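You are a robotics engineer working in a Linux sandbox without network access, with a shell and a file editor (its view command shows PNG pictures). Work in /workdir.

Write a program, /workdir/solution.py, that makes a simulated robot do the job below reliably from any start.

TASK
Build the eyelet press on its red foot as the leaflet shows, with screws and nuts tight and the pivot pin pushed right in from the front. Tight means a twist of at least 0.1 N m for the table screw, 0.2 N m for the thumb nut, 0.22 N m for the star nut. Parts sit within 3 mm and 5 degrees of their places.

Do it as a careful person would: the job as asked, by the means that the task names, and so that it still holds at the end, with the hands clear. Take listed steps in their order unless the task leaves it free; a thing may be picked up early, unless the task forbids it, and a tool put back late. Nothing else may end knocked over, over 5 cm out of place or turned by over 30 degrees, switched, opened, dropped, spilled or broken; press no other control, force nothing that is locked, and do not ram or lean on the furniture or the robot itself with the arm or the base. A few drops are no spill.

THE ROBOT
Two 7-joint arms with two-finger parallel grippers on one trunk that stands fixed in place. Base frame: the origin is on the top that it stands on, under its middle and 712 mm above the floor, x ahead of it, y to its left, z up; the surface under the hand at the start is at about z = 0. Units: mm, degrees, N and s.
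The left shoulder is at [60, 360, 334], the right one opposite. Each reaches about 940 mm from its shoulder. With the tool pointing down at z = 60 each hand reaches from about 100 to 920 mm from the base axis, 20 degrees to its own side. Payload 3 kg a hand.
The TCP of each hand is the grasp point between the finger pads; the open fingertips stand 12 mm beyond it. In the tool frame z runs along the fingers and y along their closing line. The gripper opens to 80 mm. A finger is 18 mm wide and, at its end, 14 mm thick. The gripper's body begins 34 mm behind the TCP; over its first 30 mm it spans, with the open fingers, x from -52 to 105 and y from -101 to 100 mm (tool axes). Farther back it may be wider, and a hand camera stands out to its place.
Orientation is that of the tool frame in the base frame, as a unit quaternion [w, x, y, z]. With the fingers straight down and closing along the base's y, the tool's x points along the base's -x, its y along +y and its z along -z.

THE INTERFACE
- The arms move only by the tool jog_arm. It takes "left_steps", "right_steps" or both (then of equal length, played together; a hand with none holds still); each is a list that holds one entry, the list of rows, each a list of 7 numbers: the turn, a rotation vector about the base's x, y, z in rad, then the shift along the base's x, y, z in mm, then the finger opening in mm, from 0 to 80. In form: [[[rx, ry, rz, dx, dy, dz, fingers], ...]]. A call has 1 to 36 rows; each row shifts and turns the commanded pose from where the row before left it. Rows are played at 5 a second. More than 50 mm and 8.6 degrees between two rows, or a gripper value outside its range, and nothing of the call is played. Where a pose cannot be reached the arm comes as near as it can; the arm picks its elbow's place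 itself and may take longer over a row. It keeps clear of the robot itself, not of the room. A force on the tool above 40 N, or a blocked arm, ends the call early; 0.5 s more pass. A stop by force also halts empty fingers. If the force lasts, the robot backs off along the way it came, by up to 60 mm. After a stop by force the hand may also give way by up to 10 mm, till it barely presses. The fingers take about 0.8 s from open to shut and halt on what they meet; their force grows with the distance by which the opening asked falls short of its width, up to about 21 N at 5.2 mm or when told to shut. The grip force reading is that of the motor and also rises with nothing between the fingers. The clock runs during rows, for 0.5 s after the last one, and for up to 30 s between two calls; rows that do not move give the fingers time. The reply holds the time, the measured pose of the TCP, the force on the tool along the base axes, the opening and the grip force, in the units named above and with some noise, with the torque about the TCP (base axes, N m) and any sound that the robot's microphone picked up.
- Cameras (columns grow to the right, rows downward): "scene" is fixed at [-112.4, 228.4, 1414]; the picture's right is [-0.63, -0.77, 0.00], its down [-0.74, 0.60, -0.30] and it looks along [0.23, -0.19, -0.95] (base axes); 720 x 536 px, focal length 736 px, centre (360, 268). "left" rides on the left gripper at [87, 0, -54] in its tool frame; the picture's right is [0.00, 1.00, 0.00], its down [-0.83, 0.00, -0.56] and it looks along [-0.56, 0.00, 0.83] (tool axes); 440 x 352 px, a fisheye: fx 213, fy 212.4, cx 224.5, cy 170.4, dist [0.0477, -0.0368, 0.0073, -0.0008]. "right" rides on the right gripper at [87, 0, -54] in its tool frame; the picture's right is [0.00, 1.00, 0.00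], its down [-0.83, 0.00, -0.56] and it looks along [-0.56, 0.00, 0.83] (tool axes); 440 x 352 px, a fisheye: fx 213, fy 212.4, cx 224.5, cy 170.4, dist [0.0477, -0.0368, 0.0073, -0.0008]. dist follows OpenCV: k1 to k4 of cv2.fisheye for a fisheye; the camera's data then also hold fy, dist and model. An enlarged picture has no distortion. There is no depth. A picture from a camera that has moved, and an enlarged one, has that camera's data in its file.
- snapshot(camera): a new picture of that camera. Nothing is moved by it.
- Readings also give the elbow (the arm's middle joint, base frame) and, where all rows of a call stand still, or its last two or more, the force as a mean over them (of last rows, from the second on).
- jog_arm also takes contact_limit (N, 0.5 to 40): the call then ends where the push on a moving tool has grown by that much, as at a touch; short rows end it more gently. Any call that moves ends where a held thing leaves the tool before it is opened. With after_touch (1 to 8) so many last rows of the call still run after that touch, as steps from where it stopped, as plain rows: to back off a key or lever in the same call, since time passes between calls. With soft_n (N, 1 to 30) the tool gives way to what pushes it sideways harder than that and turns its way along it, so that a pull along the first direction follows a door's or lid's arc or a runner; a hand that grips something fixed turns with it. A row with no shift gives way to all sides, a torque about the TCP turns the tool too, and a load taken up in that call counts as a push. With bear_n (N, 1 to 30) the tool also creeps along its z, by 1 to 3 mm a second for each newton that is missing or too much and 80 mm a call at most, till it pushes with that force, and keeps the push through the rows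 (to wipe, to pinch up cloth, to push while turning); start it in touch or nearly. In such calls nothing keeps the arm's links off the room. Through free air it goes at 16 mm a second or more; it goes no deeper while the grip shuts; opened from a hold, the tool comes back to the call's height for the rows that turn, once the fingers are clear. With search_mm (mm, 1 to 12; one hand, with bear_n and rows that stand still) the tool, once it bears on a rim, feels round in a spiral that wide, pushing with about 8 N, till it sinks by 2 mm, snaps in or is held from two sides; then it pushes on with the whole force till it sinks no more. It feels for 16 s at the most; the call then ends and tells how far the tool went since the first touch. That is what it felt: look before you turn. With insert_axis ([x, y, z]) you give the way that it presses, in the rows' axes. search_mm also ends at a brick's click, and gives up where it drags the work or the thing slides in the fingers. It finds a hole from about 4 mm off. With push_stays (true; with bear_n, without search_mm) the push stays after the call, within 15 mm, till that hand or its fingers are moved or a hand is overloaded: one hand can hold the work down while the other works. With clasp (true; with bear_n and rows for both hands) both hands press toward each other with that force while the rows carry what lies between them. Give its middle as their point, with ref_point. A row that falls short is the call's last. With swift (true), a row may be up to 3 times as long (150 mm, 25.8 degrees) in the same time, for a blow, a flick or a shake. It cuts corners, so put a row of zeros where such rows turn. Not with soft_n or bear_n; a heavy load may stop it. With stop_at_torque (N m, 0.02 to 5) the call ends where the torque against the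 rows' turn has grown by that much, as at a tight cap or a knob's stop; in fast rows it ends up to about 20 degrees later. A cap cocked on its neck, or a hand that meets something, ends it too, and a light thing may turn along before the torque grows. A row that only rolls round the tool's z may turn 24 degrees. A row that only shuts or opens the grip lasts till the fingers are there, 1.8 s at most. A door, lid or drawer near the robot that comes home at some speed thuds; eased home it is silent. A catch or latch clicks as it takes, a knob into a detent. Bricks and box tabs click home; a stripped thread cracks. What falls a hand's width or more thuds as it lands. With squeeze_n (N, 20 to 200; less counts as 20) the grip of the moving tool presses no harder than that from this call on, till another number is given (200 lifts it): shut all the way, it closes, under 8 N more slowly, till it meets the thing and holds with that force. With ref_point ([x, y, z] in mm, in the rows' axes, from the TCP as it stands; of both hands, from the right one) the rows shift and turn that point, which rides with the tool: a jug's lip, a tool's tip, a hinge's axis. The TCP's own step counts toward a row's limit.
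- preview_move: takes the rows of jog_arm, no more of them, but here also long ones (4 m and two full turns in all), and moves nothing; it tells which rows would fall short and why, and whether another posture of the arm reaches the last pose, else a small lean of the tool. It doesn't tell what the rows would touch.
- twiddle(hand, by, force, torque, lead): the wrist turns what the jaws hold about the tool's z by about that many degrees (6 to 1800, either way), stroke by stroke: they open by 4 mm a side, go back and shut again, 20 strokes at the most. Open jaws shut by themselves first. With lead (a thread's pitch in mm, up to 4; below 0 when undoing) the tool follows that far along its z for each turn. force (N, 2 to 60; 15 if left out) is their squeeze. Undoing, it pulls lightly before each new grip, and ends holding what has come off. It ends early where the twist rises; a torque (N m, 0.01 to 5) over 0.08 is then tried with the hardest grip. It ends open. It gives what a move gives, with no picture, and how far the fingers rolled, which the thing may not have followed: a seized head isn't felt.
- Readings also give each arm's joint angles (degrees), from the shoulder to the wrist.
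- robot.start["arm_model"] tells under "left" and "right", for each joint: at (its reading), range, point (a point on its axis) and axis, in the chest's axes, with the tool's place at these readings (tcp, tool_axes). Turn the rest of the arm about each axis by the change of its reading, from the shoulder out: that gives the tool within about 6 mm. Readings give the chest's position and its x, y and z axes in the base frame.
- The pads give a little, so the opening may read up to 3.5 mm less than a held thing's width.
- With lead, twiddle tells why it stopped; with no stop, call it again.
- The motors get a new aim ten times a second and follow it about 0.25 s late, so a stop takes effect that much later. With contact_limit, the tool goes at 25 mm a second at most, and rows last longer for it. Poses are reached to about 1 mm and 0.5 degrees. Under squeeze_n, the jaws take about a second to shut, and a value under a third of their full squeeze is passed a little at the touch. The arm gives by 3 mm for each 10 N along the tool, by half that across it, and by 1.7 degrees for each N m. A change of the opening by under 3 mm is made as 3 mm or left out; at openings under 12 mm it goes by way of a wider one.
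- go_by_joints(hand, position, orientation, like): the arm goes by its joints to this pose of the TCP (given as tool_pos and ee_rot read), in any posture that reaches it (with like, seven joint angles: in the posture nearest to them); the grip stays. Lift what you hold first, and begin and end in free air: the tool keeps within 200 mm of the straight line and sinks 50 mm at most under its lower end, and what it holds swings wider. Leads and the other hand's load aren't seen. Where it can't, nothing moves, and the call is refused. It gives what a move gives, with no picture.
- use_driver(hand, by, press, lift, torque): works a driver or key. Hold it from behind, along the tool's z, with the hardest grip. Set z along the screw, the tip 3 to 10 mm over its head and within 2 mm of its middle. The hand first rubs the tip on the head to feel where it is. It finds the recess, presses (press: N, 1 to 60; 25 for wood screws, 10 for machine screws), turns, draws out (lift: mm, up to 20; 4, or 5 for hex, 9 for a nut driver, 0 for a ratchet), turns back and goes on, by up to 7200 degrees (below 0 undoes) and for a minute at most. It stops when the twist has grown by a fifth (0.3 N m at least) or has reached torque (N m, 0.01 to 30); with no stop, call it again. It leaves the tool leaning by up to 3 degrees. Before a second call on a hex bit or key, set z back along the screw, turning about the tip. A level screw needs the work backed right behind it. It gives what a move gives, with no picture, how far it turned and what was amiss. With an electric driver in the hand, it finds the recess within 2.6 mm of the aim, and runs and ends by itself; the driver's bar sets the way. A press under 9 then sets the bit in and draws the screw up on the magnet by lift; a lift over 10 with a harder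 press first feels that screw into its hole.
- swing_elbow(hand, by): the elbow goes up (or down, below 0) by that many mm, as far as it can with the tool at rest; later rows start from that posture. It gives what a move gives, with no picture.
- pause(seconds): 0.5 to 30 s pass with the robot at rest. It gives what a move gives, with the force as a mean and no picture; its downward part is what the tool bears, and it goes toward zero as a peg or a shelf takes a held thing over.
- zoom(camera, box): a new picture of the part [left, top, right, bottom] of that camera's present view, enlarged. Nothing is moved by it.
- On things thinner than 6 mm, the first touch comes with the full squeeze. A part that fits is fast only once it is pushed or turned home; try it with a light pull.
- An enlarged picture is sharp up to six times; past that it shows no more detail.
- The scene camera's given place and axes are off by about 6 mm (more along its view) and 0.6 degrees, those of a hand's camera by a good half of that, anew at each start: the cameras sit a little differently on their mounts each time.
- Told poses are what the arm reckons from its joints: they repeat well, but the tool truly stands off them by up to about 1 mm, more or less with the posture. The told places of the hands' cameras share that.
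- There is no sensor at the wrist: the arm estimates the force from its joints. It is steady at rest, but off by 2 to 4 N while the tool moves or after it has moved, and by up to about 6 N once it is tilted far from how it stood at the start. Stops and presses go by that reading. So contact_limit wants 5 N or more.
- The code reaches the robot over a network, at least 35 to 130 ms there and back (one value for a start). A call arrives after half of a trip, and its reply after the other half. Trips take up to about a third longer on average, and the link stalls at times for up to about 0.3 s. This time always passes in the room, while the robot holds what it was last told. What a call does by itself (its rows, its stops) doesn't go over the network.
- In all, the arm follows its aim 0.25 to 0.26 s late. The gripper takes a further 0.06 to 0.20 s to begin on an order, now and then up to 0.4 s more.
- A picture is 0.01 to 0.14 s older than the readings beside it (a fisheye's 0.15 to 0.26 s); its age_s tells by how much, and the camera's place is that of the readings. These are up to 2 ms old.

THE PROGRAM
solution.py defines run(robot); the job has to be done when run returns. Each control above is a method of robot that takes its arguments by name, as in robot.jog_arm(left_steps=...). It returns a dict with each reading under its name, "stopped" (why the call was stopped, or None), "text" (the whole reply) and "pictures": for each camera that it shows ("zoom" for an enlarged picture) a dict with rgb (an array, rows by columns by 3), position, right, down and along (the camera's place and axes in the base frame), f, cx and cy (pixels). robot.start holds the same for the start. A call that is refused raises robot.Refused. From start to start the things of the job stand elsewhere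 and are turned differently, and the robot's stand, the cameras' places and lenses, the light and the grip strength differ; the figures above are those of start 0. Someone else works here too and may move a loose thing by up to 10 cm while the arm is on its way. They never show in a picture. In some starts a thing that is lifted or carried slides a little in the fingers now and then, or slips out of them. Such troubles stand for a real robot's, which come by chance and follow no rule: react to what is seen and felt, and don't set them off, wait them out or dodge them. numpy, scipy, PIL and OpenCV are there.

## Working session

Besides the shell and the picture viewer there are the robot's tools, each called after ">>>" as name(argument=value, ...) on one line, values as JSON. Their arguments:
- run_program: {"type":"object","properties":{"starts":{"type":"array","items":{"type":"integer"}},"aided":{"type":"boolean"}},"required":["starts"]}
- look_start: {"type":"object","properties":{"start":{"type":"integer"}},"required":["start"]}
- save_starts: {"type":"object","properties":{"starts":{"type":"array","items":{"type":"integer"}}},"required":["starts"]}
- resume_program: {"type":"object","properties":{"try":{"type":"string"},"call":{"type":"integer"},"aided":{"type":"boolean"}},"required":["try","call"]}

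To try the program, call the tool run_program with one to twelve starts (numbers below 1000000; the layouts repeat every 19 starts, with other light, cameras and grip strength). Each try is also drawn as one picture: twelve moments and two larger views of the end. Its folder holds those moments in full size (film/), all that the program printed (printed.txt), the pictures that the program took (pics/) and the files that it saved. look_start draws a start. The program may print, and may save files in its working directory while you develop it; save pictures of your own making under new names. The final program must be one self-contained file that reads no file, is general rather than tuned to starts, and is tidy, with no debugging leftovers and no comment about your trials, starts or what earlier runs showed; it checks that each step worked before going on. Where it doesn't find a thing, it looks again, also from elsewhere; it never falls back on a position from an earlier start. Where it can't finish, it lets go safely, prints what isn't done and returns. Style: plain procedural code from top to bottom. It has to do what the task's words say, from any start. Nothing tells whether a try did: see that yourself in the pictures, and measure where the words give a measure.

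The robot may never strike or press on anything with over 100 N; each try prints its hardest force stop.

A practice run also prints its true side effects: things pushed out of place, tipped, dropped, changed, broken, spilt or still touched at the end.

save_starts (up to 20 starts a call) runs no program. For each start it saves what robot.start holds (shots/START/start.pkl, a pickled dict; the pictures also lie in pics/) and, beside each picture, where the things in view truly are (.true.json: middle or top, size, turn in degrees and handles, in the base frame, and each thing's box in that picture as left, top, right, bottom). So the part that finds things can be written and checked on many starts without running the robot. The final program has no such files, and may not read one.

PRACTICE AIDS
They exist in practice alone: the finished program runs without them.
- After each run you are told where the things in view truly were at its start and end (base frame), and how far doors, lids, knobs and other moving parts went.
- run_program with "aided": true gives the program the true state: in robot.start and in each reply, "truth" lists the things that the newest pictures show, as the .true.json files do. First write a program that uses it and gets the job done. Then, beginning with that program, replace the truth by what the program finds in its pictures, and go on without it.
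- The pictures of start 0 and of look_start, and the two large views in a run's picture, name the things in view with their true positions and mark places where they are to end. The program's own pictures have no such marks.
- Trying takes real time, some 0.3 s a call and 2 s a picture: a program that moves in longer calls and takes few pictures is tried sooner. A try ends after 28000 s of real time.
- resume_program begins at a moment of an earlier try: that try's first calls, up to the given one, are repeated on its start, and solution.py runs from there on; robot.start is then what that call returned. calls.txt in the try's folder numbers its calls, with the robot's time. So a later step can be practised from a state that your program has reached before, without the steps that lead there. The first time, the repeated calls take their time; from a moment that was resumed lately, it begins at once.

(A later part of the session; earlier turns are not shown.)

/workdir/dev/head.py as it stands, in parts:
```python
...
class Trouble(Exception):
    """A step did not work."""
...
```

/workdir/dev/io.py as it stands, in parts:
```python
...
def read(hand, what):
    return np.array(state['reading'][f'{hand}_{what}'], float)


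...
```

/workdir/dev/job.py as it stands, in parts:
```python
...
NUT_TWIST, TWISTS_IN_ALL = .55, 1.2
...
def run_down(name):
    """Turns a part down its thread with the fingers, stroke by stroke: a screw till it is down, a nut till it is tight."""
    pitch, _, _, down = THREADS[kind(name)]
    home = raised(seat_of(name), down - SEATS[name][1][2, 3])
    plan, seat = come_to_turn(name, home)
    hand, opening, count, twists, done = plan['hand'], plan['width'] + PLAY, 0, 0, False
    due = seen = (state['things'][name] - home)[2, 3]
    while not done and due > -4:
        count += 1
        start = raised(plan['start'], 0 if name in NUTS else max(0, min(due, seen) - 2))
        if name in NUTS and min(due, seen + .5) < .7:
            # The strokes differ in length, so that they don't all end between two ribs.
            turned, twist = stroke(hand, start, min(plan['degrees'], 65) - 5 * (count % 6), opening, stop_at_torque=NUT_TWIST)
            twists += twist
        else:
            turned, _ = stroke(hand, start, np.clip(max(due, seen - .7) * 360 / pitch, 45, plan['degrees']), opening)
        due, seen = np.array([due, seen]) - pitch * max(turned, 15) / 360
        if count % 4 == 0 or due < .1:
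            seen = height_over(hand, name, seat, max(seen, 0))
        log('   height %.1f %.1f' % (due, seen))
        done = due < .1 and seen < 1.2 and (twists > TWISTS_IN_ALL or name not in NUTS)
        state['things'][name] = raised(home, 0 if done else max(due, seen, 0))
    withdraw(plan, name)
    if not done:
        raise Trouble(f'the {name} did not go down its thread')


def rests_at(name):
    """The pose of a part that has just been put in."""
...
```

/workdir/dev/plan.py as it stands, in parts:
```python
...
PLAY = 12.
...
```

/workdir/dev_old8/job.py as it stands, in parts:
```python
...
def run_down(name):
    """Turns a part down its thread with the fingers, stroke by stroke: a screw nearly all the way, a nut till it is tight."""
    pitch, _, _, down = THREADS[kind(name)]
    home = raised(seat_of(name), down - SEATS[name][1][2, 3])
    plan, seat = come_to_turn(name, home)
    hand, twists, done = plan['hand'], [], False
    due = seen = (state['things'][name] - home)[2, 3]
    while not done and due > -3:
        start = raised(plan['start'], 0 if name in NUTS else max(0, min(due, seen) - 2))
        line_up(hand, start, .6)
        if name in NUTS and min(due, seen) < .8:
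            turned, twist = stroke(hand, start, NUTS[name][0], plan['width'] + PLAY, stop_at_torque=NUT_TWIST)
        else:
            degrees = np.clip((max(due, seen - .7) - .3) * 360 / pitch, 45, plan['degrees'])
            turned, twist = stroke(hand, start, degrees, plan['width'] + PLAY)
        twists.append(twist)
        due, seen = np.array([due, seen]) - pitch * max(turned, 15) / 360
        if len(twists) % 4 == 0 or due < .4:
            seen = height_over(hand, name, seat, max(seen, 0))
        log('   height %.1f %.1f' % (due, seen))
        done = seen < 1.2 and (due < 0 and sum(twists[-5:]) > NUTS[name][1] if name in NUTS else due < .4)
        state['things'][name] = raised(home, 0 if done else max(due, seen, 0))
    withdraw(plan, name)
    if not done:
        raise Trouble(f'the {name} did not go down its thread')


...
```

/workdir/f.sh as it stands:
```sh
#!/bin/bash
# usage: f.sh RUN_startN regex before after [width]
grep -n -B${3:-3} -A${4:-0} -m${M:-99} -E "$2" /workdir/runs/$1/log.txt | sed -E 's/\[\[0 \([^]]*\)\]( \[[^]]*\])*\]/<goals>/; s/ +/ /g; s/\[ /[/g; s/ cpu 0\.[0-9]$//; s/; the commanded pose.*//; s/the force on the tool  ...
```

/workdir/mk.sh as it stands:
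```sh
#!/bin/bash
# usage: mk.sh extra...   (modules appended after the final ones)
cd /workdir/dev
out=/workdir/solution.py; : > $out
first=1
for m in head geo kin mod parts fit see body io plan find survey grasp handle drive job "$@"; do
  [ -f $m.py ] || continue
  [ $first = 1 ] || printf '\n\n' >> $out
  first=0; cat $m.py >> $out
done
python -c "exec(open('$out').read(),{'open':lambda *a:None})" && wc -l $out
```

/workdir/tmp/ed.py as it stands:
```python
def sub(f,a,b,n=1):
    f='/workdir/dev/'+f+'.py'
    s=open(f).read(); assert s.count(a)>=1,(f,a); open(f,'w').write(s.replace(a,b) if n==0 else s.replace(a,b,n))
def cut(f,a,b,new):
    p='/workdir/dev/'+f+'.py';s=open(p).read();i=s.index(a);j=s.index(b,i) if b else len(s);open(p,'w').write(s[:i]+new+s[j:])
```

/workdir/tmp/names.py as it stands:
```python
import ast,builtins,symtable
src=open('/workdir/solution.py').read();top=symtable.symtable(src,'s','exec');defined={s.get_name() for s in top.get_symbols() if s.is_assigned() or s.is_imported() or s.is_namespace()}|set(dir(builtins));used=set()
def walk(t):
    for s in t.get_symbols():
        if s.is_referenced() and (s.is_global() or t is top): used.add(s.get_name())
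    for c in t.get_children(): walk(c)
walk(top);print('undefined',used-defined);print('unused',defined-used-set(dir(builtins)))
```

```bash
cd /workdir && (python tmp/plantest.py 12:star 8:star:guide 0:star > tmp/p1.txt 2>&1 &) ; python tmp/plantest.py 9:star:collar:thumb:guide 3:star:collar:thumb:guide 14:collar 5:collar; sleep 20; cat tmp/p1.txt
```

```text
9 117s guide (175 153) take r0:13, guide down (300 180):1, guide (300 180) take r30:14 [62s] | collar (269 357) take r-15:19~ col8 | star (181 -307) take l-30:31~ col7, star down (440 140):2, star (440 140) take l0:4
3 46s thumb (161 -224) take l0:26~^ | star (170 -286) take l-30:29~ col8, star down (280 160):3, star (280 160) take r0:4
14 4s collar (187 334) take r-30:29~ col6
5 7s collar (160 268) take r-30:21~ col9
12 35s star (176 -354) take r55:56~ col6, star down (280 160):4, star (280 160) take r0:10
8 114s guide (84 234) take r-30:34~ col4, guide down (260 180):1, guide (260 180) take r-15:20 [78s] | star (114 -251) take r55:45~ col10, star down (200 100):3, star (200 100) take r0:10
0 31s star (186 -352) take r52:34~ col10, star down (240 120):2, star (240 120) take r0:10
```

```bash
cd /workdir && python - <<'P'
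import sys; sys.path.insert(0,'tmp')
from ed import *
sub('job',"hand, opening, count, twists, done = plan['hand'], plan['width'] + PLAY, 0, 0, False","hand, opening, count, twists, done = plan['hand'], plan['width'] + PLAY, 0, [], False")
sub('job',"            twists += twist\n","            twists.append(twist)\n")
sub('job',"(twists > TWISTS_IN_ALL or","(sum(twists) > TWISTS_IN_ALL or")
sub('job',"""        raise Trouble(f'the {name} did not go down its thread')
""","""        raise Trouble(f'the {name} did not go down its thread')
    if twists:
        print(f'{name} nut: tightened with {max(twists):.2f} N m')
""")
s=open('mk.sh').read()
s=s.replace('python -c','[ $# = 0 ] && sed -i -E \'/^ +(log|mark)\\(/d\' $out\npython -c')
open('mk.sh','w').write(s)
P
./mk.sh && python tmp/names.py && ./mk.sh debug step t2
```

```text
2243 /workdir/solution.py
undefined set()
unused {'run'}
2370 /workdir/solution.py
```

>>> run_program(starts=[108,109,110,111,112,113,114])

```text
start 108: the program ran to its end; ended at 2688 s after 1729 calls; force stops 0; side effects: none; picture: runs/062_start108/film.png
truly, at the start (base frame, mm): press table middle [275.0, 195.0, 4.0], turned 86.0 degrees; eyelet anvil middle [299.0, -301.0, 25.0], turned 172.0 degrees; edge guide middle [152.0, 68.0, 9.0], turned -148.0 degrees; spacer tube middle [269.0, 320.0, 30.0], turned 166.0 degrees; press arm middle [315.0, 82.0, 39.0], turned -21.0 degrees; clamp collar middle [455.0, 107.0, 4.0], turned -63.0 degrees; return spring middle [200.0, 274.0, 13.0], turned -36.0 degrees; press ram middle [419.0, -392.0, 52.0], turned -81.0 degrees; press lever middle [116.0, -65.0, 11.0], turned -95.0 degrees; pivot pin middle [324.0, -404.0, 20.0], turned -81.0 degrees; table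 screw middle [397.0, -248.0, 19.0], turned -81.0 degrees; table screw middle [404.0, -291.0, 19.0], turned -81.0 degrees; thumb nut middle [190.0, -249.0, 8.0], turned 88.0 degrees; star nut middle [214.0, -381.0, 8.0], turned -115.0 degrees; desk fan plug middle [685.0, 130.0, 160.0], turned -90.0 degrees; desk fan vanes middle [414.0, 344.0, 265.0], turned to 0.0 degrees (shut 0.0, open 180.0)
truly, at the end (base frame, mm): press table middle [335.0, -35.0, 24.0], turned -90.0 degrees; eyelet anvil middle [334.0, -35.0, 25.0], turned -23.0 degrees; edge guide middle [334.0, -93.0, 29.0], turned -90.0 degrees; spacer tube middle [334.0, -152.0, 50.0], turned -90.0 degrees; press arm middle [334.0, -94.0, 119.0], turned -91.0 degrees; clamp collar middle [334.0, -152.0, 106.0], turned -80.0 degrees; return spring middle [335.0, -35.0, 115.0], turned 82.0 degrees; press ram middle [335.0, -35.0, 94.0], turned -15.0 degrees; press lever middle [334.0, -26.0, 145.0], turned -90.0 degrees; pivot pin middle [334.0, -86.0, 145.0], turned -91.0 degrees; table screw middle [334.0, -7.0, 21.0], turned 120.0 degrees; table screw middle [334.0, -63.0, 21.0], turned -48.0 degrees; thumb nut middle [334.0, -98.0, 38.0], turned 10.0 degrees; star nut middle [334.0, -152.0, 118.0], turned 166.0 degrees; desk fan vanes middle [414.0, 344.0, 265.0], turned to 0.0 degrees (shut 0.0, open 180.0)
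truly, parts that move: desk fan vanes turns from 0 (shut) to 180 (open) degrees: 0 at the start, 0 to 0 on the way, 0 at the end; desk fan speed dial turns from 0 (shut) to 120 (open) degrees: 0 at the start, 0 to 0 on the way, 0 at the end
screw1: the left hand was stopped: stopped in row 14 (left hand): the held thing left the tool; the commanded pose is now the measured one
thumb nut: tightened with 0.55 N m
star: no free way for the left arm
star nut: tightened with 0.55 N m
END []

start 109: the program ran to its end; ended at 3463 s after 2319 calls; force stops 0; side effects: none; picture: runs/062_start109/film.png
truly, at the start (base frame, mm): press table middle [297.0, 180.0, 4.0], turned 108.0 degrees; eyelet anvil middle [276.0, -48.0, 17.0], turned -63.0 degrees; edge guide middle [112.0, 223.0, 9.0], turned -30.0 degrees; spacer tube middle [223.0, 168.0, 30.0], turned -73.0 degrees; press arm middle [407.0, 181.0, 39.0], turned 103.0 degrees; clamp collar middle [187.0, 334.0, 4.0], turned -51.0 degrees; return spring middle [257.0, 261.0, 13.0], turned -47.0 degrees; press ram middle [405.0, -305.0, 52.0], turned -95.0 degrees; press lever middle [488.0, -393.0, 11.0], turned 164.0 degrees; pivot pin middle [310.0, -295.0, 20.0], turned -95.0 degrees; table screw middle [417.0, -161.0, 19.0], turned -95.0 degrees; table screw middle [413.0, -203.0, 19.0], turned -95.0 degrees; thumb nut middle [155.0, -152.0, 8.0], turned -104.0 degrees; star nut middle [122.0, -215.0, 8.0], turned 18.0 degrees; desk fan vanes middle [414.0, 443.0, 265.0], turned to 0.0 degrees (shut 0.0, open 180.0); desk fan plug middle [685.0, 230.0, 160.0], turned -90.0 degrees
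truly, at the end (base frame, mm): press table middle [334.0, 65.0, 24.0], turned 90.0 degrees; eyelet anvil middle [334.0, 65.0, 25.0], turned 42.0 degrees; edge guide middle [334.0, 5.0, 29.0], turned -91.0 degrees; spacer tube middle [334.0, -52.0, 50.0], turned 1.0 degrees; press arm middle [334.0, 6.0, 119.0], turned -90.0 degrees; clamp collar middle [334.0, -53.0, 106.0], turned -24.0 degrees; return spring middle [334.0, 64.0, 115.0], turned 84.0 degrees; press ram middle [335.0, 64.0, 94.0], turned -89.0 degrees; press lever middle [334.0, 74.0, 145.0], turned -89.0 degrees; pivot pin middle [334.0, 14.0, 145.0], turned -90.0 degrees; table screw middle [334.0, 93.0, 21.0], turned 16.0 degrees; table screw middle [334.0, 37.0, 21.0], turned -155.0 degrees; thumb nut middle [334.0, 2.0, 38.0], turned 162.0 degrees; star nut middle [334.0, -52.0, 118.0], turned -123.0 degrees; desk fan vanes middle [414.0, 443.0, 265.0], turned to 0.0 degrees (shut 0.0, open 180.0)
truly, parts that move: desk fan vanes turns from 0 (shut) to 180 (open) degrees: 0 at the start, 0 to 0 on the way, 0 at the end; desk fan speed dial turns from 0 (shut) to 120 (open) degrees: 0 at the start, 0 to 0 on the way, 0 at the end
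table: the right hand was stopped: stopped in row 5 (right hand): the held thing left the tool; the commanded pose is now the measured one
screw1: the right hand was stopped: stopped in row 5 (right hand): the held thing left the tool; the commanded pose is now the measured one
driver: the right hand was stopped: stopped in row 9 (right hand): the held thing left the tool; the commanded pose is now the measured one
thumb nut: tightened with 0.45 N m
collar: the collar did not go home
collar: the collar did not go home
star nut: tightened with 0.55 N m
END []

start 110: the program ran to its end; ended at 2318 s after 1386 calls; force stops 0; side effects: none; picture: runs/062_start110/film.png
truly, at the start (base frame, mm): press table middle [303.0, 131.0, 4.0], turned -94.0 degrees; eyelet anvil middle [501.0, -484.0, 17.0], turned 69.0 degrees; edge guide middle [169.0, 65.0, 9.0], turned -93.0 degrees; spacer tube middle [197.0, 176.0, 30.0], turned 172.0 degrees; press arm middle [422.0, 104.0, 39.0], turned -85.0 degrees; clamp collar middle [121.0, 234.0, 4.0], turned -21.0 degrees; return spring middle [228.0, 265.0, 13.0], turned 46.0 degrees; press ram middle [412.0, -396.0, 52.0], turned -87.0 degrees; press lever middle [285.0, -468.0, 11.0], turned 10.0 degrees; pivot pin middle [316.0, -399.0, 20.0], turned -87.0 degrees; table screw middle [404.0, -251.0, 19.0], turned -87.0 degrees; table screw middle [406.0, -294.0, 19.0], turned -87.0 degrees; thumb nut middle [222.0, -224.0, 8.0], turned -100.0 degrees; star nut middle [211.0, -287.0, 8.0], turned -83.0 degrees; desk fan vanes middle [414.0, 344.0, 265.0], turned to 0.0 degrees (shut 0.0, open 180.0); leaflet middle [576.0, -166.0, 133.0], turned -88.0 degrees
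truly, at the end (base frame, mm): press table middle [335.0, -35.0, 24.0], turned 90.0 degrees; eyelet anvil middle [334.0, -34.0, 25.0], turned 54.0 degrees; edge guide middle [335.0, -94.0, 29.0], turned -90.0 degrees; spacer tube middle [334.0, -152.0, 50.0], turned -90.0 degrees; press arm middle [335.0, -94.0, 119.0], turned -91.0 degrees; clamp collar middle [334.0, -153.0, 106.0], turned 34.0 degrees; return spring middle [335.0, -36.0, 115.0], turned 135.0 degrees; press ram middle [336.0, -35.0, 94.0], turned -1.0 degrees; press lever middle [336.0, -26.0, 145.0], turned -91.0 degrees; pivot pin middle [334.0, -86.0, 145.0], turned -91.0 degrees; table screw middle [334.0, -7.0, 21.0], turned -50.0 degrees; table screw middle [334.0, -63.0, 21.0], turned 84.0 degrees; thumb nut middle [334.0, -98.0, 38.0], turned 158.0 degrees; star nut middle [334.0, -152.0, 118.0], turned 152.0 degrees; desk fan vanes middle [414.0, 344.0, 265.0], turned to 0.0 degrees (shut 0.0, open 180.0)
truly, parts that move: desk fan vanes turns from 0 (shut) to 180 (open) degrees: 0 at the start, 0 to 0 on the way, 0 at the end; desk fan speed dial turns from 0 (shut) to 120 (open) degrees: 0 at the start, 0 to 0 on the way, 0 at the end
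thumb nut: tightened with 0.55 N m
star nut: tightened with 0.55 N m
END []

start 111: the program ran to its end; ended at 3000 s after 1825 calls; force stops 0; side effects: none; picture: runs/062_start111/film.png
truly, at the start (base frame, mm): press table middle [323.0, 282.0, 4.0], turned 124.0 degrees; eyelet anvil middle [428.0, 77.0, 17.0], turned 112.0 degrees; edge guide middle [224.0, 393.0, 9.0], turned -141.0 degrees; spacer tube middle [239.0, 264.0, 30.0], turned 70.0 degrees; press arm middle [464.0, 346.0, 39.0], turned 13.0 degrees; clamp collar middle [83.0, 468.0, 4.0], turned -74.0 degrees; return spring middle [211.0, 324.0, 13.0], turned -15.0 degrees; press ram middle [413.0, -220.0, 52.0], turned -87.0 degrees; press lever middle [307.0, -88.0, 16.0], turned 121.0 degrees; pivot pin middle [317.0, -224.0, 20.0], turned -87.0 degrees; table screw middle [404.0, -76.0, 19.0], turned -87.0 degrees; table screw middle [406.0, -119.0, 19.0], turned -87.0 degrees; thumb nut middle [265.0, 12.0, 8.0], turned -84.0 degrees; star nut middle [159.0, -151.0, 8.0], turned -98.0 degrees; desk fan vanes middle [414.0, 544.0, 265.0], turned to 0.0 degrees (shut 0.0, open 180.0); leaflet middle [573.0, 9.0, 133.0], turned -85.0 degrees
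truly, at the end (base frame, mm): press table middle [333.0, 166.0, 24.0], turned -90.0 degrees; eyelet anvil middle [334.0, 165.0, 25.0], turned 7.0 degrees; edge guide middle [334.0, 106.0, 29.0], turned -90.0 degrees; spacer tube middle [334.0, 48.0, 50.0], turned -180.0 degrees; press arm middle [334.0, 106.0, 119.0], turned -90.0 degrees; clamp collar middle [333.0, 47.0, 106.0], turned 126.0 degrees; return spring middle [334.0, 164.0, 115.0], turned -135.0 degrees; press ram middle [334.0, 164.0, 94.0], turned 105.0 degrees; press lever middle [334.0, 174.0, 145.0], turned -91.0 degrees; pivot pin middle [333.0, 115.0, 145.0], turned -90.0 degrees; table screw middle [334.0, 193.0, 21.0], turned -14.0 degrees; table screw middle [334.0, 137.0, 21.0], turned -114.0 degrees; thumb nut middle [334.0, 102.0, 38.0], turned -88.0 degrees; star nut middle [334.0, 48.0, 118.0], turned -61.0 degrees; desk fan vanes middle [414.0, 544.0, 265.0], turned to 0.0 degrees (shut 0.0, open 180.0)
truly, parts that move: desk fan vanes turns from 0 (shut) to 180 (open) degrees: 0 at the start, 0 to 0 on the way, 0 at the end; desk fan speed dial turns from 0 (shut) to 120 (open) degrees: 0 at the start, 0 to 0 on the way, 0 at the end
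guide: the left hand fell short
guide: the left hand fell short
thumb nut: tightened with 0.39 N m
star nut: tightened with 0.55 N m
END []

start 112: the program ran to its end; ended at 3224 s after 1887 calls; force stops 0; side effects: none; picture: runs/062_start112/film.png
truly, at the start (base frame, mm): press table middle [241.0, -116.0, 4.0], turned -55.0 degrees; eyelet anvil middle [498.0, -593.0, 17.0], turned -86.0 degrees; edge guide middle [504.0, -76.0, 9.0], turned -111.0 degrees; spacer tube middle [268.0, 25.0, 30.0], turned 171.0 degrees; press arm middle [399.0, -79.0, 39.0], turned -90.0 degrees; clamp collar middle [81.0, -5.0, 4.0], turned -20.0 degrees; return spring middle [147.0, -3.0, 13.0], turned -71.0 degrees; press ram middle [413.0, -630.0, 52.0], turned -88.0 degrees; press lever middle [47.0, -617.0, 11.0], turned 46.0 degrees; pivot pin middle [317.0, -631.0, 20.0], turned -88.0 degrees; table screw middle [409.0, -485.0, 19.0], turned -88.0 degrees; table screw middle [410.0, -528.0, 19.0], turned -88.0 degrees; thumb nut middle [316.0, -424.0, 8.0], turned -76.0 degrees; star nut middle [160.0, -457.0, 8.0], turned -54.0 degrees; desk fan plug middle [685.0, -70.0, 160.0], turned -90.0 degrees; desk fan vanes middle [414.0, 144.0, 265.0], turned to 0.0 degrees (shut 0.0, open 180.0)
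truly, at the end (base frame, mm): press table middle [334.0, -235.0, 24.0], turned 91.0 degrees; eyelet anvil middle [334.0, -235.0, 25.0], turned 94.0 degrees; edge guide middle [334.0, -295.0, 29.0], turned -90.0 degrees; spacer tube middle [334.0, -352.0, 50.0], turned -90.0 degrees; press arm middle [335.0, -294.0, 119.0], turned -91.0 degrees; clamp collar middle [333.0, -353.0, 106.0], turned -68.0 degrees; return spring middle [336.0, -235.0, 115.0], turned 49.0 degrees; press ram middle [336.0, -235.0, 94.0], turned 31.0 degrees; press lever middle [336.0, -226.0, 145.0], turned -90.0 degrees; pivot pin middle [334.0, -285.0, 145.0], turned -90.0 degrees; table screw middle [334.0, -207.0, 21.0], turned -90.0 degrees; table screw middle [334.0, -263.0, 21.0], turned 40.0 degrees; thumb nut middle [334.0, -298.0, 38.0], turned -106.0 degrees; star nut middle [334.0, -352.0, 118.0], turned -20.0 degrees; desk fan vanes middle [414.0, 144.0, 265.0], turned to 0.0 degrees (shut 0.0, open 180.0)
truly, parts that move: desk fan vanes turns from 0 (shut) to 180 (open) degrees: 0 at the start, 0 to 0 on the way, 0 at the end; desk fan speed dial turns from 0 (shut) to 120 (open) degrees: 0 at the start, 0 to 0 on the way, 0 at the end
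table: the table is not where it was
thumb nut: tightened with 0.35 N m
star nut: tightened with 0.55 N m
lever: the lever did not go home
lever: the lever did not go home
END []

start 113: the program ran to its end; ended at 2561 s after 1550 calls; force stops 0; side effects: none; picture: runs/062_start113/film.png
truly, at the start (base frame, mm): press table middle [123.0, 90.0, 4.0], turned -28.0 degrees; eyelet anvil middle [94.0, -173.0, 17.0], turned 41.0 degrees; edge guide middle [182.0, 252.0, 9.0], turned 27.0 degrees; spacer tube middle [252.0, 105.0, 30.0], turned -178.0 degrees; press arm middle [421.0, 109.0, 39.0], turned -89.0 degrees; clamp collar middle [322.0, 93.0, 4.0], turned -78.0 degrees; return spring middle [241.0, 317.0, 13.0], turned 133.0 degrees; press ram middle [422.0, -452.0, 52.0], turned -85.0 degrees; press lever middle [426.0, -146.0, 11.0], turned -111.0 degrees; pivot pin middle [327.0, -459.0, 20.0], turned -85.0 degrees; table screw middle [409.0, -308.0, 19.0], turned -85.0 degrees; table screw middle [413.0, -351.0, 19.0], turned -85.0 degrees; thumb nut middle [244.0, -234.0, 8.0], turned 81.0 degrees; star nut middle [159.0, -238.0, 8.0], turned 105.0 degrees; desk fan plug middle [685.0, 130.0, 160.0], turned -90.0 degrees; leaflet middle [580.0, -169.0, 133.0], turned -92.0 degrees
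truly, at the end (base frame, mm): press table middle [334.0, -36.0, 24.0], turned 90.0 degrees; eyelet anvil middle [334.0, -35.0, 25.0], turned -79.0 degrees; edge guide middle [334.0, -94.0, 29.0], turned -91.0 degrees; spacer tube middle [334.0, -152.0, 50.0], turned 89.0 degrees; press arm middle [334.0, -94.0, 119.0], turned -91.0 degrees; clamp collar middle [334.0, -153.0, 106.0], turned -162.0 degrees; return spring middle [335.0, -35.0, 115.0], turned -107.0 degrees; press ram middle [335.0, -35.0, 94.0], turned 44.0 degrees; press lever middle [335.0, -26.0, 145.0], turned -91.0 degrees; pivot pin middle [334.0, -85.0, 145.0], turned -91.0 degrees; table screw middle [334.0, -7.0, 21.0], turned 171.0 degrees; table screw middle [334.0, -63.0, 21.0], turned 134.0 degrees; thumb nut middle [334.0, -98.0, 38.0], turned 115.0 degrees; star nut middle [334.0, -152.0, 118.0], turned -25.0 degrees; desk fan vanes middle [414.0, 344.0, 265.0], turned to 0.0 degrees (shut 0.0, open 180.0); desk fan middle [455.0, 351.0, 200.0], turned -80.0 degrees
truly, parts that move: desk fan vanes turns from 0 (shut) to 180 (open) degrees: 0 at the start, 0 to 0 on the way, 0 at the end; desk fan speed dial turns from 0 (shut) to 120 (open) degrees: 0 at the start, 0 to 0 on the way, 0 at the end
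thumb nut: tightened with 0.55 N m
star nut: tightened with 0.55 N m
END []

start 114: the program ran to its end; ended at 2619 s after 1570 calls; force stops 0; side effects: none; picture: runs/062_start114/film.png
truly, at the start (base frame, mm): press table middle [210.0, 265.0, 4.0], turned 10.0 degrees; eyelet anvil middle [362.0, -200.0, 17.0], turned 131.0 degrees; edge guide middle [218.0, 109.0, 9.0], turned 87.0 degrees; spacer tube middle [340.0, 147.0, 30.0], turned 178.0 degrees; press arm middle [91.0, 177.0, 39.0], turned 126.0 degrees; clamp collar middle [397.0, 121.0, 4.0], turned -113.0 degrees; return spring middle [450.0, 142.0, 13.0], turned 111.0 degrees; press ram middle [413.0, -403.0, 52.0], turned -84.0 degrees; press lever middle [306.0, -518.0, 11.0], turned 23.0 degrees; pivot pin middle [317.0, -410.0, 20.0], turned -84.0 degrees; table screw middle [399.0, -259.0, 19.0], turned -84.0 degrees; table screw middle [403.0, -301.0, 19.0], turned -84.0 degrees; thumb nut middle [187.0, -267.0, 8.0], turned -87.0 degrees; star nut middle [186.0, -352.0, 8.0], turned -65.0 degrees; desk fan vanes middle [414.0, 343.0, 265.0], turned to 0.0 degrees (shut 0.0, open 180.0); desk fan plug middle [685.0, 130.0, 160.0], turned -90.0 degrees
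truly, at the end (base frame, mm): press table middle [334.0, -36.0, 24.0], turned 90.0 degrees; eyelet anvil middle [334.0, -36.0, 25.0], turned 146.0 degrees; edge guide middle [334.0, -94.0, 29.0], turned -92.0 degrees; spacer tube middle [334.0, -152.0, 50.0], turned 0.0 degrees; press arm middle [334.0, -94.0, 119.0], turned -90.0 degrees; clamp collar middle [333.0, -153.0, 106.0], turned 157.0 degrees; return spring middle [335.0, -36.0, 115.0], turned -84.0 degrees; press ram middle [335.0, -36.0, 94.0], turned -16.0 degrees; press lever middle [335.0, -26.0, 145.0], turned -90.0 degrees; pivot pin middle [334.0, -85.0, 145.0], turned -90.0 degrees; table screw middle [334.0, -7.0, 21.0], turned -149.0 degrees; table screw middle [334.0, -63.0, 21.0], turned -46.0 degrees; thumb nut middle [334.0, -98.0, 38.0], turned 79.0 degrees; star nut middle [334.0, -152.0, 118.0], turned 121.0 degrees; desk fan vanes middle [414.0, 343.0, 265.0], turned to 0.0 degrees (shut 0.0, open 180.0)
truly, parts that move: desk fan vanes turns from 0 (shut) to 180 (open) degrees: 0 at the start, 0 to 0 on the way, 0 at the end; desk fan speed dial turns from 0 (shut) to 120 (open) degrees: 0 at the start, 0 to 0 on the way, 0 at the end
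screw1: the left arm was stopped on its way
thumb nut: tightened with 0.23 N m
star nut: tightened with 0.55 N m
END []
```

```bash
cd /workdir; grep -il "leant" runs/062*/log.txt runs/062*/printed.txt; for s in 108 109 110 111 112 113 114; do echo "== $s"; sed -n '/MARK mount thumb/,/MARK run_down thumb/p' runs/062_start$s/log.txt | grep -E "stroke" | tail -14 | awk '{printf "%s/%s ", $4,$5}'; echo; sed -n '/MARK mount star/,/MARK run_down star/p' runs/062_start$s/log.txt | grep -E "stroke" | tail -7 | awk '{printf "%s/%s ", $4,$5}'; echo; grep -E "turns" runs/062_start$s/log.txt | sed -E 's/ +/ /g' | cut -c1-200; grep -iE "thud|sound|crack" runs/062_start$s/log.txt | cut -c1-160; done
```

```text
== 108
70/-0.03 71/-0.01 70/-0.02 70/-0.03 50/-0.03 45/-0.02 40/0.01 65/0.02 60/0.04 55/0.03 49/0.24 45/0.36 40/0.12 48/0.55 
120/-0.05 120/0.09 120/-0.02 120/0.01 34/0.55 26/0.55 1/0.55 
[774 1107s] turns [ 0. 0. 0.01 -0.01 0.04 -0.01 -0.11 -0.02 -0.07 0.03 0.26 0.15 0.23 0.44 0.52] 31.7
[827 1171s] turns [0. 0. 0.07 0.27 0.35 0.18 0.21 0.39 0.59] 31.5
== 109
70/-0.02 70/-0.02 70/-0.04 70/-0.03 45/-0.02 40/0.02 65/0.01 60/0.03 55/0.17 50/0.20 44/0.45 40/0.18 65/0.10 60/0.22 
120/0.03 120/0.03 120/0.06 120/0.06 21/0.55 17/0.55 19/0.55 
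[1005 1210s] turns [0. 0. 0.05 0.12 0.24 0.35 0.47 0.61] 32.8
[1065 1286s] turns [ 0. 0. -0.03 -0.02 -0.06 -0.02 -0.12 -0.15 -0.06 -0.08 -0.05 0.15 0.23 0.3 0.43 0.58] 32.8
[333 278s]   > jog_arm heard: thud / stopped in row 5 (right hand): the held thing left the tool; the commanded pose is now the measured one
== 110
70/-0.03 70/-0.14 70/0.05 45/-0.05 40/0.10 65/-0.03 60/0.13 55/-0.04 47/0.55 45/0.22 41/-0.03 65/0.09 60/0.25 55/0.39 
120/-0.02 120/0.00 65/-0.03 60/0.09 28/0.55 44/0.55 13/0.55 
[506 760s] turns [ 0. 0. 0.08 -0.12 -0.04 0.25 -0.01 -0.06 0.07 0.08 0.18 0.1 0.23 0.33 0.4 0.61] 32.6
[569 838s] turns [0. 0. 0.32 0.15 0.05 0.15 0.28 0.15 0.15 0.14 0.3 0.08 0.35 0.33 0.57 0.54] 32.6
== 111
70/-0.03 70/-0.03 50/-0.05 45/0.00 40/-0.01 65/-0.01 60/-0.12 55/0.04 50/0.24 45/0.06 40/0.16 64/0.20 59/0.35 55/0.39 
120/0.04 120/0.02 120/0.15 16/0.55 14/0.55 15/0.55 17/0.55 
[593 847s] turns [ 0. 0. 0.04 0.07 0.04 0.03 -0.08 0.03 0.04 0.11 0.23 0.2 0.34 0.57] 32.6
[657 926s] turns [ 0. 0. 0.02 0.1 -0.06 0.02 -0.01 0. 0.05 0. 0.13 0.22 0.4 0.41 0.49] 32.6
== 112
35/-0.01 30/-0.01 25/0.02 20/0.00 45/0.01 40/-0.10 35/-0.03 30/0.27 25/0.24 20/0.33 45/0.35 40/0.16 35/-0.07 30/0.19 
120/0.05 120/0.14 65/0.05 60/0.16 33/0.55 3/0.55 5/0.55 
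[641 1036s] turns [0. 0. 0.03 0.06 0.09 0.34 0.44 0.53] 32.6
[703 1112s] turns [ 0. 0. -0.09 -0.11 -0.07 -0.07 -0.11 0.02 0.14 0.24 0.41 0.35 0.63] 32.6
== 113
65/0.00 60/-0.04 55/0.02 49/0.03 45/0.02 40/0.16 65/0.20 60/0.20 55/0.05 50/0.09 45/0.13 40/0.09 65/0.24 35/0.55 
120/-0.11 120/0.04 120/-0.05 120/-0.03 59/0.39 9/0.55 49/0.30 
[595 806s] turns [ 0. 0. 0.04 -0.04 0.04 0.12 0.1 0.24 0.17 0.41 0.33 0.64] 32.9
[662 888s] turns [ 0. 0. -0.04 0.01 0.05 -0.09 -0.02 -0.12 -0.06 -0.02 -0.01 0.03 0.18 0.17 0.29 0.43 0.39 0.51] 33.6
== 114
50/-0.05 45/-0.03 40/-0.06 65/0.06 60/-0.02 55/0.01 50/0.15 45/0.21 39/0.17 65/0.18 60/0.09 55/0.23 50/0.21 45/0.20 
120/-0.02 120/-0.06 120/0.07 120/0.07 38/0.55 7/0.55 15/0.55 
[630 900s] turns [0. 0. 0.08 0.13 0.3 0.29 0.49 0.54] 32.8
[683 963s] turns [0. 0. 0.01 0.01 0.01 0.18 0.24 0.41 0.48 0.69] 33.0
```

View /workdir/runs/062_start114/film.png

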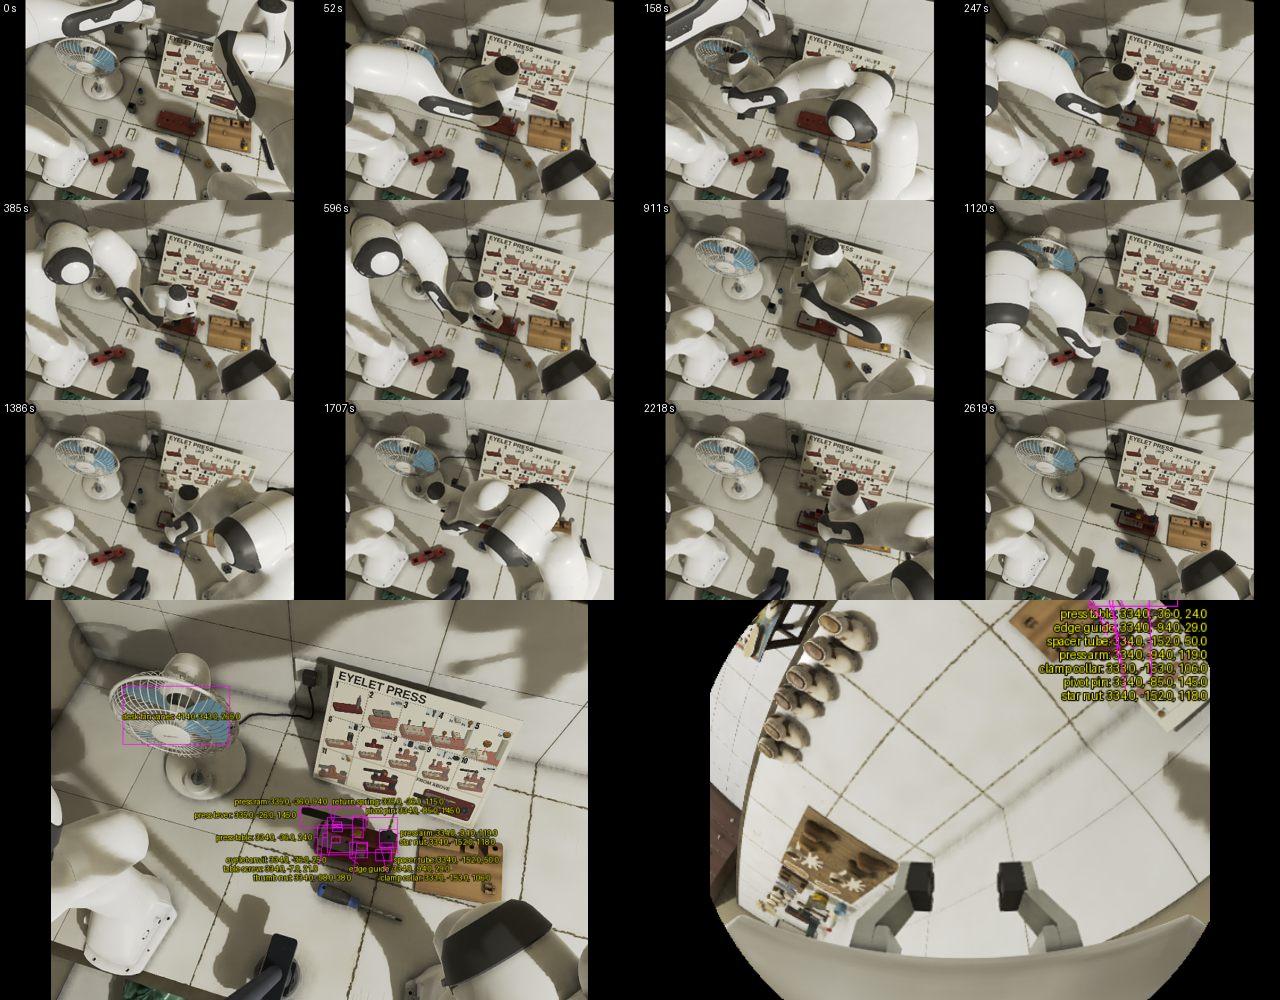

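```bash
cd /workdir && ls runs/062_start114; grep -n "MARK" runs/062_start114/log.txt | tr '\n' ' ' | cut -c1-1500; echo; sed -n 1,3p runs/062_start114/calls.txt | cut -c1-300; sed -n '/MARK mount thumb/,/MARK run_down thumb/p' runs/062_start114/log.txt | sed -E 's/ +/ /g' | cut -c1-160 | (head -8; tail -32); cat dev/e12.py dev/e13.py dev/e14.py dev/e15.py
```

```text
calls.txt
dump.pkl
film
film.png
log.txt
pics
printed.txt
solution.py
39:[132 88s] MARK take_stock parts 45:[152 158s] MARK held table 56:[172 187s] MARK mount table 62:[188 221s] MARK held screw1 73:[205 247s] MARK mount screw1 79:[218 272s] MARK held screw2 94:[241 309s] MARK mount screw2 139:[348 477s] MARK run_down screw2 164:[408 615s] MARK run_down screw1 185:[453 714s] MARK held driver 190:[455 718s] MARK trouble 201:[542 757s] MARK search driver 213:[565 814s] MARK held driver 220:[586 851s] MARK passed driver 231:[632 906s] MARK drive screw1 241:[685 970s] MARK drive screw2 253:[716 1028s] MARK put_back driver 259:[733 1061s] MARK held anvil 270:[750 1087s] MARK mount anvil 276:[767 1137s] MARK held guide 294:[799 1194s] MARK mount guide 312:[847 1345s] MARK held thumb 325:[867 1372s] MARK mount thumb 424:[1078 1692s] MARK run_down thumb 430:[1090 1720s] MARK held tube 440:[1111 1757s] MARK mount tube 442:[1111 1757s] MARK clear_ground arm 447:[1130 1816s] MARK held arm 458:[1148 1844s] MARK mount arm 464:[1165 1882s] MARK held spring 477:[1192 1912s] MARK mount spring 483:[1213 1952s] MARK held collar 497:[1243 1988s] MARK mount collar 503:[1263 2027s] MARK held ram 517:[1292 2068s] MARK mount ram 535:[1343 2203s] MARK held star 546:[1362 2229s] MARK mount star 600:[1475 2417s] MARK run_down star 607:[1498 2481s] MARK held lever 618:[1520 2512s] MARK mount lever 624:[1542 2577s] MARK held pin 640:[1567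 2613s] MARK mount pin 641:[1570 2619s] MARK end 

1 0.1 s snapshot
2 0.1 s snapshot
3 0.2 s snapshot
[867 1372s] MARK mount thumb
[867 1372s] <right tilt 0 cost 7 0 wait -45 at (333.1 -99.4 52.5 | 130.1 0.0 0.0) top [333. -99. 158.]> 70
[873 1383s] fit foot [294, 295] d [0.06 0.42 0. ] [0. 0. 0.14] score 0.52 sight 0.82
[883 1399s] stroke 70 0.02
[884 1401s] height 5.8 5.8
[887 1405s] stroke 70 0.04
[888 1407s] height 5.6 5.6
[891 1411s] stroke 70 0.00
def run(robot):
    try:
        begin(robot)
        for hand in HANDS: park(hand, HIGH)
        P = np.array([330, -40, 400.])
        for label, A, B in (('square', frame(P, 90, 45) @ FLIP, frame(P, -90, 45) @ FLIP),
                            ('facing', frame(P, 90, 90) @ FLIP, frame(P, -90, 90) @ FLIP @ frame(yaw=90))):
            for hand, T in (('left', A), ('right', B)):
                set_fingers(hand, 26.)
                log(label, hand, T[:3, 2], visit(hand, T @ frame((0, 0, -110))))
            careful('left', A @ frame((0, 0, -8)), 2)
            for d in (60, 45, 35, 28, 24) + ((15, 8) if label == 'facing' else ()):
                s = glide('right', B @ frame((0, 0, -d)), 4, 2, contact_limit=8)
                log(d, 'at', (inv(B) @ tool('right'))[:3, 3], (inv(A) @ tool('left'))[:3, 3], s)
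            look('left', P, 70); look('right', P, 70); look('scene', P, 200)
            glide('right', B @ frame((0, 0, -110)), 5); glide('left', A @ frame((0, 0, -110)), 5)
            for hand in HANDS: park(hand)
    except Exception: log(traceback.format_exc())
    finish()
TN = dict(collar='clamp collar', table='press table', star='star nut', thumb='thumb nut', guide='edge guide')
def true_at(hand, name):
    for cam in (hand, 'scene'):
        t = [x for x in ask('snapshot', camera=cam)['truth'] if x['name'] == TN[name]]
        if t: return np.array(t[0]['centre'], float)
    return np.full(3, np.nan)
def run(robot):
    resume(robot, BLOB)
    for name, hand, yaws in (('thumb', 'left', (60, 30, 90, 0)), ('table', 'right', (-60, -30, -90))):
        try:
            x, height, radius = PATCHES[name]
            things = state['things']
            press = frame((0, 0, height), tilt=40) @ FLIP @ frame((9, 0, -12))
            plan = reach(hand, name, [(0, frame(things[name][:3, 3] * [1, 1, 0], yaw)) for yaw in yaws], press, 18, scenes_for(hand, without(things, name)), [frame((w, 0, 0)) for w in (0, 40)])
            log(short(plan)); set_fingers(hand, 0); go_to_top(plan); go_in(plan, plan['bend']); yaw = yaw_of(plan['place']); gone = 0
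            for k, (tilt, rad, force, step) in enumerate([(40, radius, 8, 4), (40, -radius, 8, 4), (40, -radius, 20, 4), (40, -radius, -3, 4), (40, -radius, -1.5, 1.5), (55, -radius, -3, 4), (20, -radius, -3, 4), (3, 0, -3, 4)]):
                place = frame(things[name][:3, 3] * [1, 1, 0], yaw)
                target = place @ frame((rad, 0, height), tilt=tilt) @ FLIP @ frame((9, 0, -12)); way = place[:3, 0] * (1 if gone < 50 else -1)
                glide(hand, raised(target, 25), 10, contact_limit=10); line_up(hand, raised(target, 25), .5)
                p0 = true_at(hand, name); f0 = read(hand, 'ft_force')
                advance(hand, -UP, 26, 6); a = tool(hand); fa = read(hand, 'ft_force')
                pressing = dict(bear_n=force, insert_axis=[0, 0, -1]) if force > 0 else {}
                jog(hand, [[0, 0, 0, 0, 0, min(force, 0)]] + [STILL] * 3, **pressing); b = tool(hand); fb = read(hand, 'ft_force')
                jog(hand, [[0, 0, 0, *way * step]] * int(16 / step), **pressing); c = tool(hand); fc = read(hand, 'ft_force')
                careful(hand, raised(tool(hand), 30), 2, 30); e = tool(hand)
                p1 = true_at(hand, name)
                log('EXP', name, tilt, rad, force, step, 'dir %.0f' % (way @ place[:3, 0]), *[((q - target)[:3, 3] @ place[:3, :3]).round(1) for q in (a, b, c)], 'f', *[(f @ place[:3, :3]).round(0) for f in (f0, fa, fb, fc)], 'moved', (p1 - p0) @ place[:3, :3])
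                if np.isfinite(p1).all(): things[name][:2, 3] = p1[:2]; gone += (p1 - p0) @ place[:3, 0]
            go_out(plan)
        except Exception: log(traceback.format_exc()); print(traceback.format_exc()[-300:])
    finish()
def run(robot):
    resume(robot, BLOB)
    hand = 'right'
    try:
        back_off(hand)
        place = state['trail']['anvil'][0]; log('at', pp(tool(hand) @ FLIP))
        for k in range(8):
            v = pictures(hand, ball_of('anvil', place)[:3], 130); t = state['reading']['clock']; c = time.process_time()
            rows = candidates(ways_to_rest('anvil'), v, 120)
            print('%.1f' % t, 'cpu %.1f' % (time.process_time() - c), *['%.2f %s' % (s, pp(p)) for s, _, p in rows[:2]], ball_of('anvil', rows[0][2]))
            place = rows[0][2] if rows[0][0] > .3 else place
            ask('pause', seconds=3)
    except Exception: log(traceback.format_exc()); print(traceback.format_exc())
    finish()
def run(robot):
    resume(robot, BLOB)
    try:
        name = 'star'; things = state['things']
        for hand in HANDS:
            for tilt, yaws in ((-30, (-120, -90, -150)), (-15, (-120, -150)), (-45, (-120,)), (30, (60, 0)), (45, (60, 0, 120)), (50, (60, 0, 120))):
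                for yaw in yaws:
                    _, grip, width = [r for r in grips_of(name) if abs(np.degrees(np.arcsin(r[1][2, 0])) - tilt) < 1][0]
                    place = frame(things[name][:3, 3], yaw)
                    keep = BERTHS.copy(); BERTHS[:, 3] -= 22
                    plan = reach(hand, name, [(0, place)], grip, 44, scenes_for(hand, without(things, name)))
                    BERTHS[:] = keep
                    if not plan: print(hand, tilt, yaw, 'no plan'); continue
                    log('PROBE', short(plan), plan['joints']); got = ''
                    try:
                        set_fingers(hand, 52.); go_to_top(plan); got = 'top'; go_in(plan, plan['bend']); got = 'bend'
                        r = ask('preview_move', **{hand + '_steps': [[[0, 0, 0, 0, 0, -25, 52]]]})
                        advance(hand, -UP, tool(hand)[2, 3] - (place @ grip)[2, 3])
                    except Trouble as e: got += ' ' + str(e)[:40]
                    d = difference(tool(hand), place @ grip)
                    print(hand, tilt, yaw, 'cost %.0f wait %.0f' % (plan['cost'], plan['wait'][0]), got, d[3:].round(1), np.degrees(d[:3]).round(1))
                    log('REACHED', hand, *[read(h, 'joint angles').tolist() for h in HANDS])
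                    back_off(hand)
    except Exception: log(traceback.format_exc()); print(traceback.format_exc())
    finish()
```

```bash
cd /workdir && echo 108; ./f.sh 062_start108 "TROUBLE mount star|TROUBLE run_down star" 7 6 200; echo 111; ./f.sh 062_start111 "TROUBLE" 9 0 230; echo 114; ./f.sh 062_start114 "TROUBLE" 5 3 230
```

```text
108
520-[1374 2109s] left -1.2212848857589904
521-[1379 2118s] fit ram [367, 368] d [-0.11 -0.02 -0.26] [-0.62 -0.13 -0.01] score 0.46 sight 0.53
522-[1379 2118s] MARK mount ram
523-[1379 2118s] plan_move star <dict> <goals> [(0.0 0 3.0 | 0 0.0 0)] 22.00  36 -> None
524-[1379 2118s] plan_move star <dict> <32> {limit=36 anyhow=False} -> <left tilt 45 cost 6 26 wait 30 at (213.2 -382.0 21.6 | 32.7 45.0 0) top [291. -382. 163.]> cpu 10.4
525-[1379 2118s] plan_move star <dict> <goals> [(0.0 0 3.0 | 0 0.0 0)] 22.00  36 -> <right tilt 0 cost 2 11 wait -45 at (140.0 100.0 18.0 | -90.0 0 0.0) top [140. 100. 143.]> cpu 13.3
526-[1381 2147s] take star <left tilt 45 cost 6 26 wait 30 at (213.2 -382.0 21.6 | 32.7 45.0 0) top [291. -382. 163.]> RAISED Blocked('no free way for the left arm')
527:[1381 2147s] TROUBLE mount star no free way for the left arm
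528-[1381 2147s] MARK trouble
529-[1468 2175s] fit tray [376, 402, 418, 435] d [0.17 0 0 ] [0. 0 0.05] score 0.63 sight 3.99
530-[1468 2175s] fit driver [377, 391, 403, 419, 436] d [0.23 -0.57 0 ] [0 0 0.15] score 0.50 sight 4.69
531-[1468 2175s] fit star [370, 402, 414, 431] d [-0.04 0.07 0 ] [0. 0 0.2] score 0.65 sight 4.00
532-[1468 2175s] fit lever [371, 388, 415, 399, 432] d [-0.27 0.09 0 ] [0. 0 -0.29] score 0.50 sight 4.00
533-[1468 2175s] refresh -> None cpu 4.1
111
232-[729 1067s] plan_move guide <dict> <goals> [(0.0 0 0.0 | 0 0.0 0)] 26.50  55 -> None cpu 14.6
233-[729 1067s] plan_move guide <dict> <32> {limit=55 anyhow=False} -> <left tilt -15 cost 43 52 wait -45 at (222.3 393.5 15.7 | -140.6 -15.0 0) top [406. 210. 145.]> cpu 14.9
234-[729 1067s] plan_move guide <dict> <goals> [(0.0 0 0.0 | 0 0.0 0)] 26.50  55 -> <left tilt -15 cost 1 13 wait -45 at (500.0 -340.0 15.7 | -90.0 -15.0 0) top [500. -340. 161.]> cpu 4.1
235-[740 1115s] fit guide [257] d [-0.85 -1.01 0.01] [0 0 0.03] score 0.52 sight 1.00
236-[742 1126s] > jog_arm left hand out of reach, approached as far as the arm can: row 6 (row 6: the arm would meet the robot's body; short by 4.0 mm and 0 degrees)
237-[742 1126s] JOINTS left [-63.7, -58.8, 94.0, 173.6, 85.6, 72.8, -195.0] [-43.3, -29.9, -1.2, 114.9, -0.4, 95.1, 0.6]
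238-[743 1127s] > jog_arm left hand out of reach, approached as far as the arm can: row 1 (row 1: the arm would meet the robot's body; short by 4.0 mm and 0 degrees)
239-[743 1127s] JOINTS left [-63.5, -60.3, 94.4, 173.7, 86.3, 74.3, -195.1] [-43.3, -29.9, -1.2, 114.9, -0.4, 95.1, 0.6]
240-[743 1127s] take guide <left tilt -15 cost 43 52 wait -45 at (222.3 393.5 15.7 | -140.6 -15.0 0) top [406. 210. 145.]> RAISED Blocked('the left hand fell short')
241:[743 1127s] TROUBLE mount guide the left hand fell short
--
277-[833 1170s] plan_move guide <dict> <32> {limit=55 anyhow=False} -> None cpu 11.1
278-[833 1170s] make_room guide <goals> 55 .any_plan_for at 0x7fd50f757a60> -> False cpu 226.2
279-[833 1170s] plan_move guide <dict> <goals> [(0.0 0 0.0 | 0 0.0 0)] 26.50  100 -> <left tilt -15 cost 63 76 wait -45 at (221.5 392.5 15.7 | -140.6 -15.0 0) top [405. 209. 145.]> cpu 15.8
280-[839 1209s] fit guide [333] d [0.79 -0.31 -0.01] [0 0 0.35] score 0.56 sight 1.00
281-[841 1220s] > jog_arm left hand out of reach, approached as far as the arm can: row 6 (row 6: the arm would meet the robot's body; short by 3.0 mm and 0 degrees)
282-[841 1220s] JOINTS left [-64.9, -60.6, 95.7, 173.8, 87.5, 74.3, -196.1] [-43.2, -30.0, -1.3, 115.0, -0.7, 94.9, 0.7]
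283-[842 1221s] > jog_arm left hand out of reach, approached as far as the arm can: row 1 (row 1: the arm would meet the robot's body; short by 4.0 mm and 0 degrees)
284-[842 1221s] JOINTS left [-65.0, -60.7, 95.7, 173.7, 87.5, 74.6, -196.1] [-43.2, -30.0, -1.3, 115.0, -0.7, 94.9, 0.7]
285-[842 1221s] take guide <left tilt -15 cost 63 76 wait -45 at (221.5 392.5 15.7 | -140.6 -15.0 0) top [405. 209. 145.]> RAISED Blocked('the left hand fell short')
286:[842 1221s] TROUBLE mount guide the left hand fell short
114
184-[453 714s] take driver <left tilt 0 cost 4 4 wait -45 at (199.3 -36.3 15.8 | 90.1 -3.4 -0.2) top [144. -91. 157.]> -> None
185-[453 714s] MARK held driver
186-[453 714s] meeting 0.37169263839887223 3 [24.91 -29.91 3.57 149.28 56.12 51.19 -95. ] [26.69 -31.54 1.47 147.33 52.71 52.97 -91. ]
187-[455 718s] > go_by_joints stopped (left hand): the held thing left the tool
188-[455 718s] hand_over left (-80.0 0 0.0 | 0 90.0 0) 33 RAISED Blocked('the left arm was stopped on its way')
189:[455 718s] TROUBLE drive screw1 the left arm was stopped on its way
190-[455 718s] MARK trouble
191-[542 757s] fit tray [149, 165, 177, 191, 205] d [-0.25 0.18 0 ] [0 0 -0.05] score 0.54 sight 4.03
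192-[542 757s] fit anvil [150, 178, 192, 205, 165] d [-0.05 0.29 0 ] [0 0 0] score 0.55 sight 4.12
```

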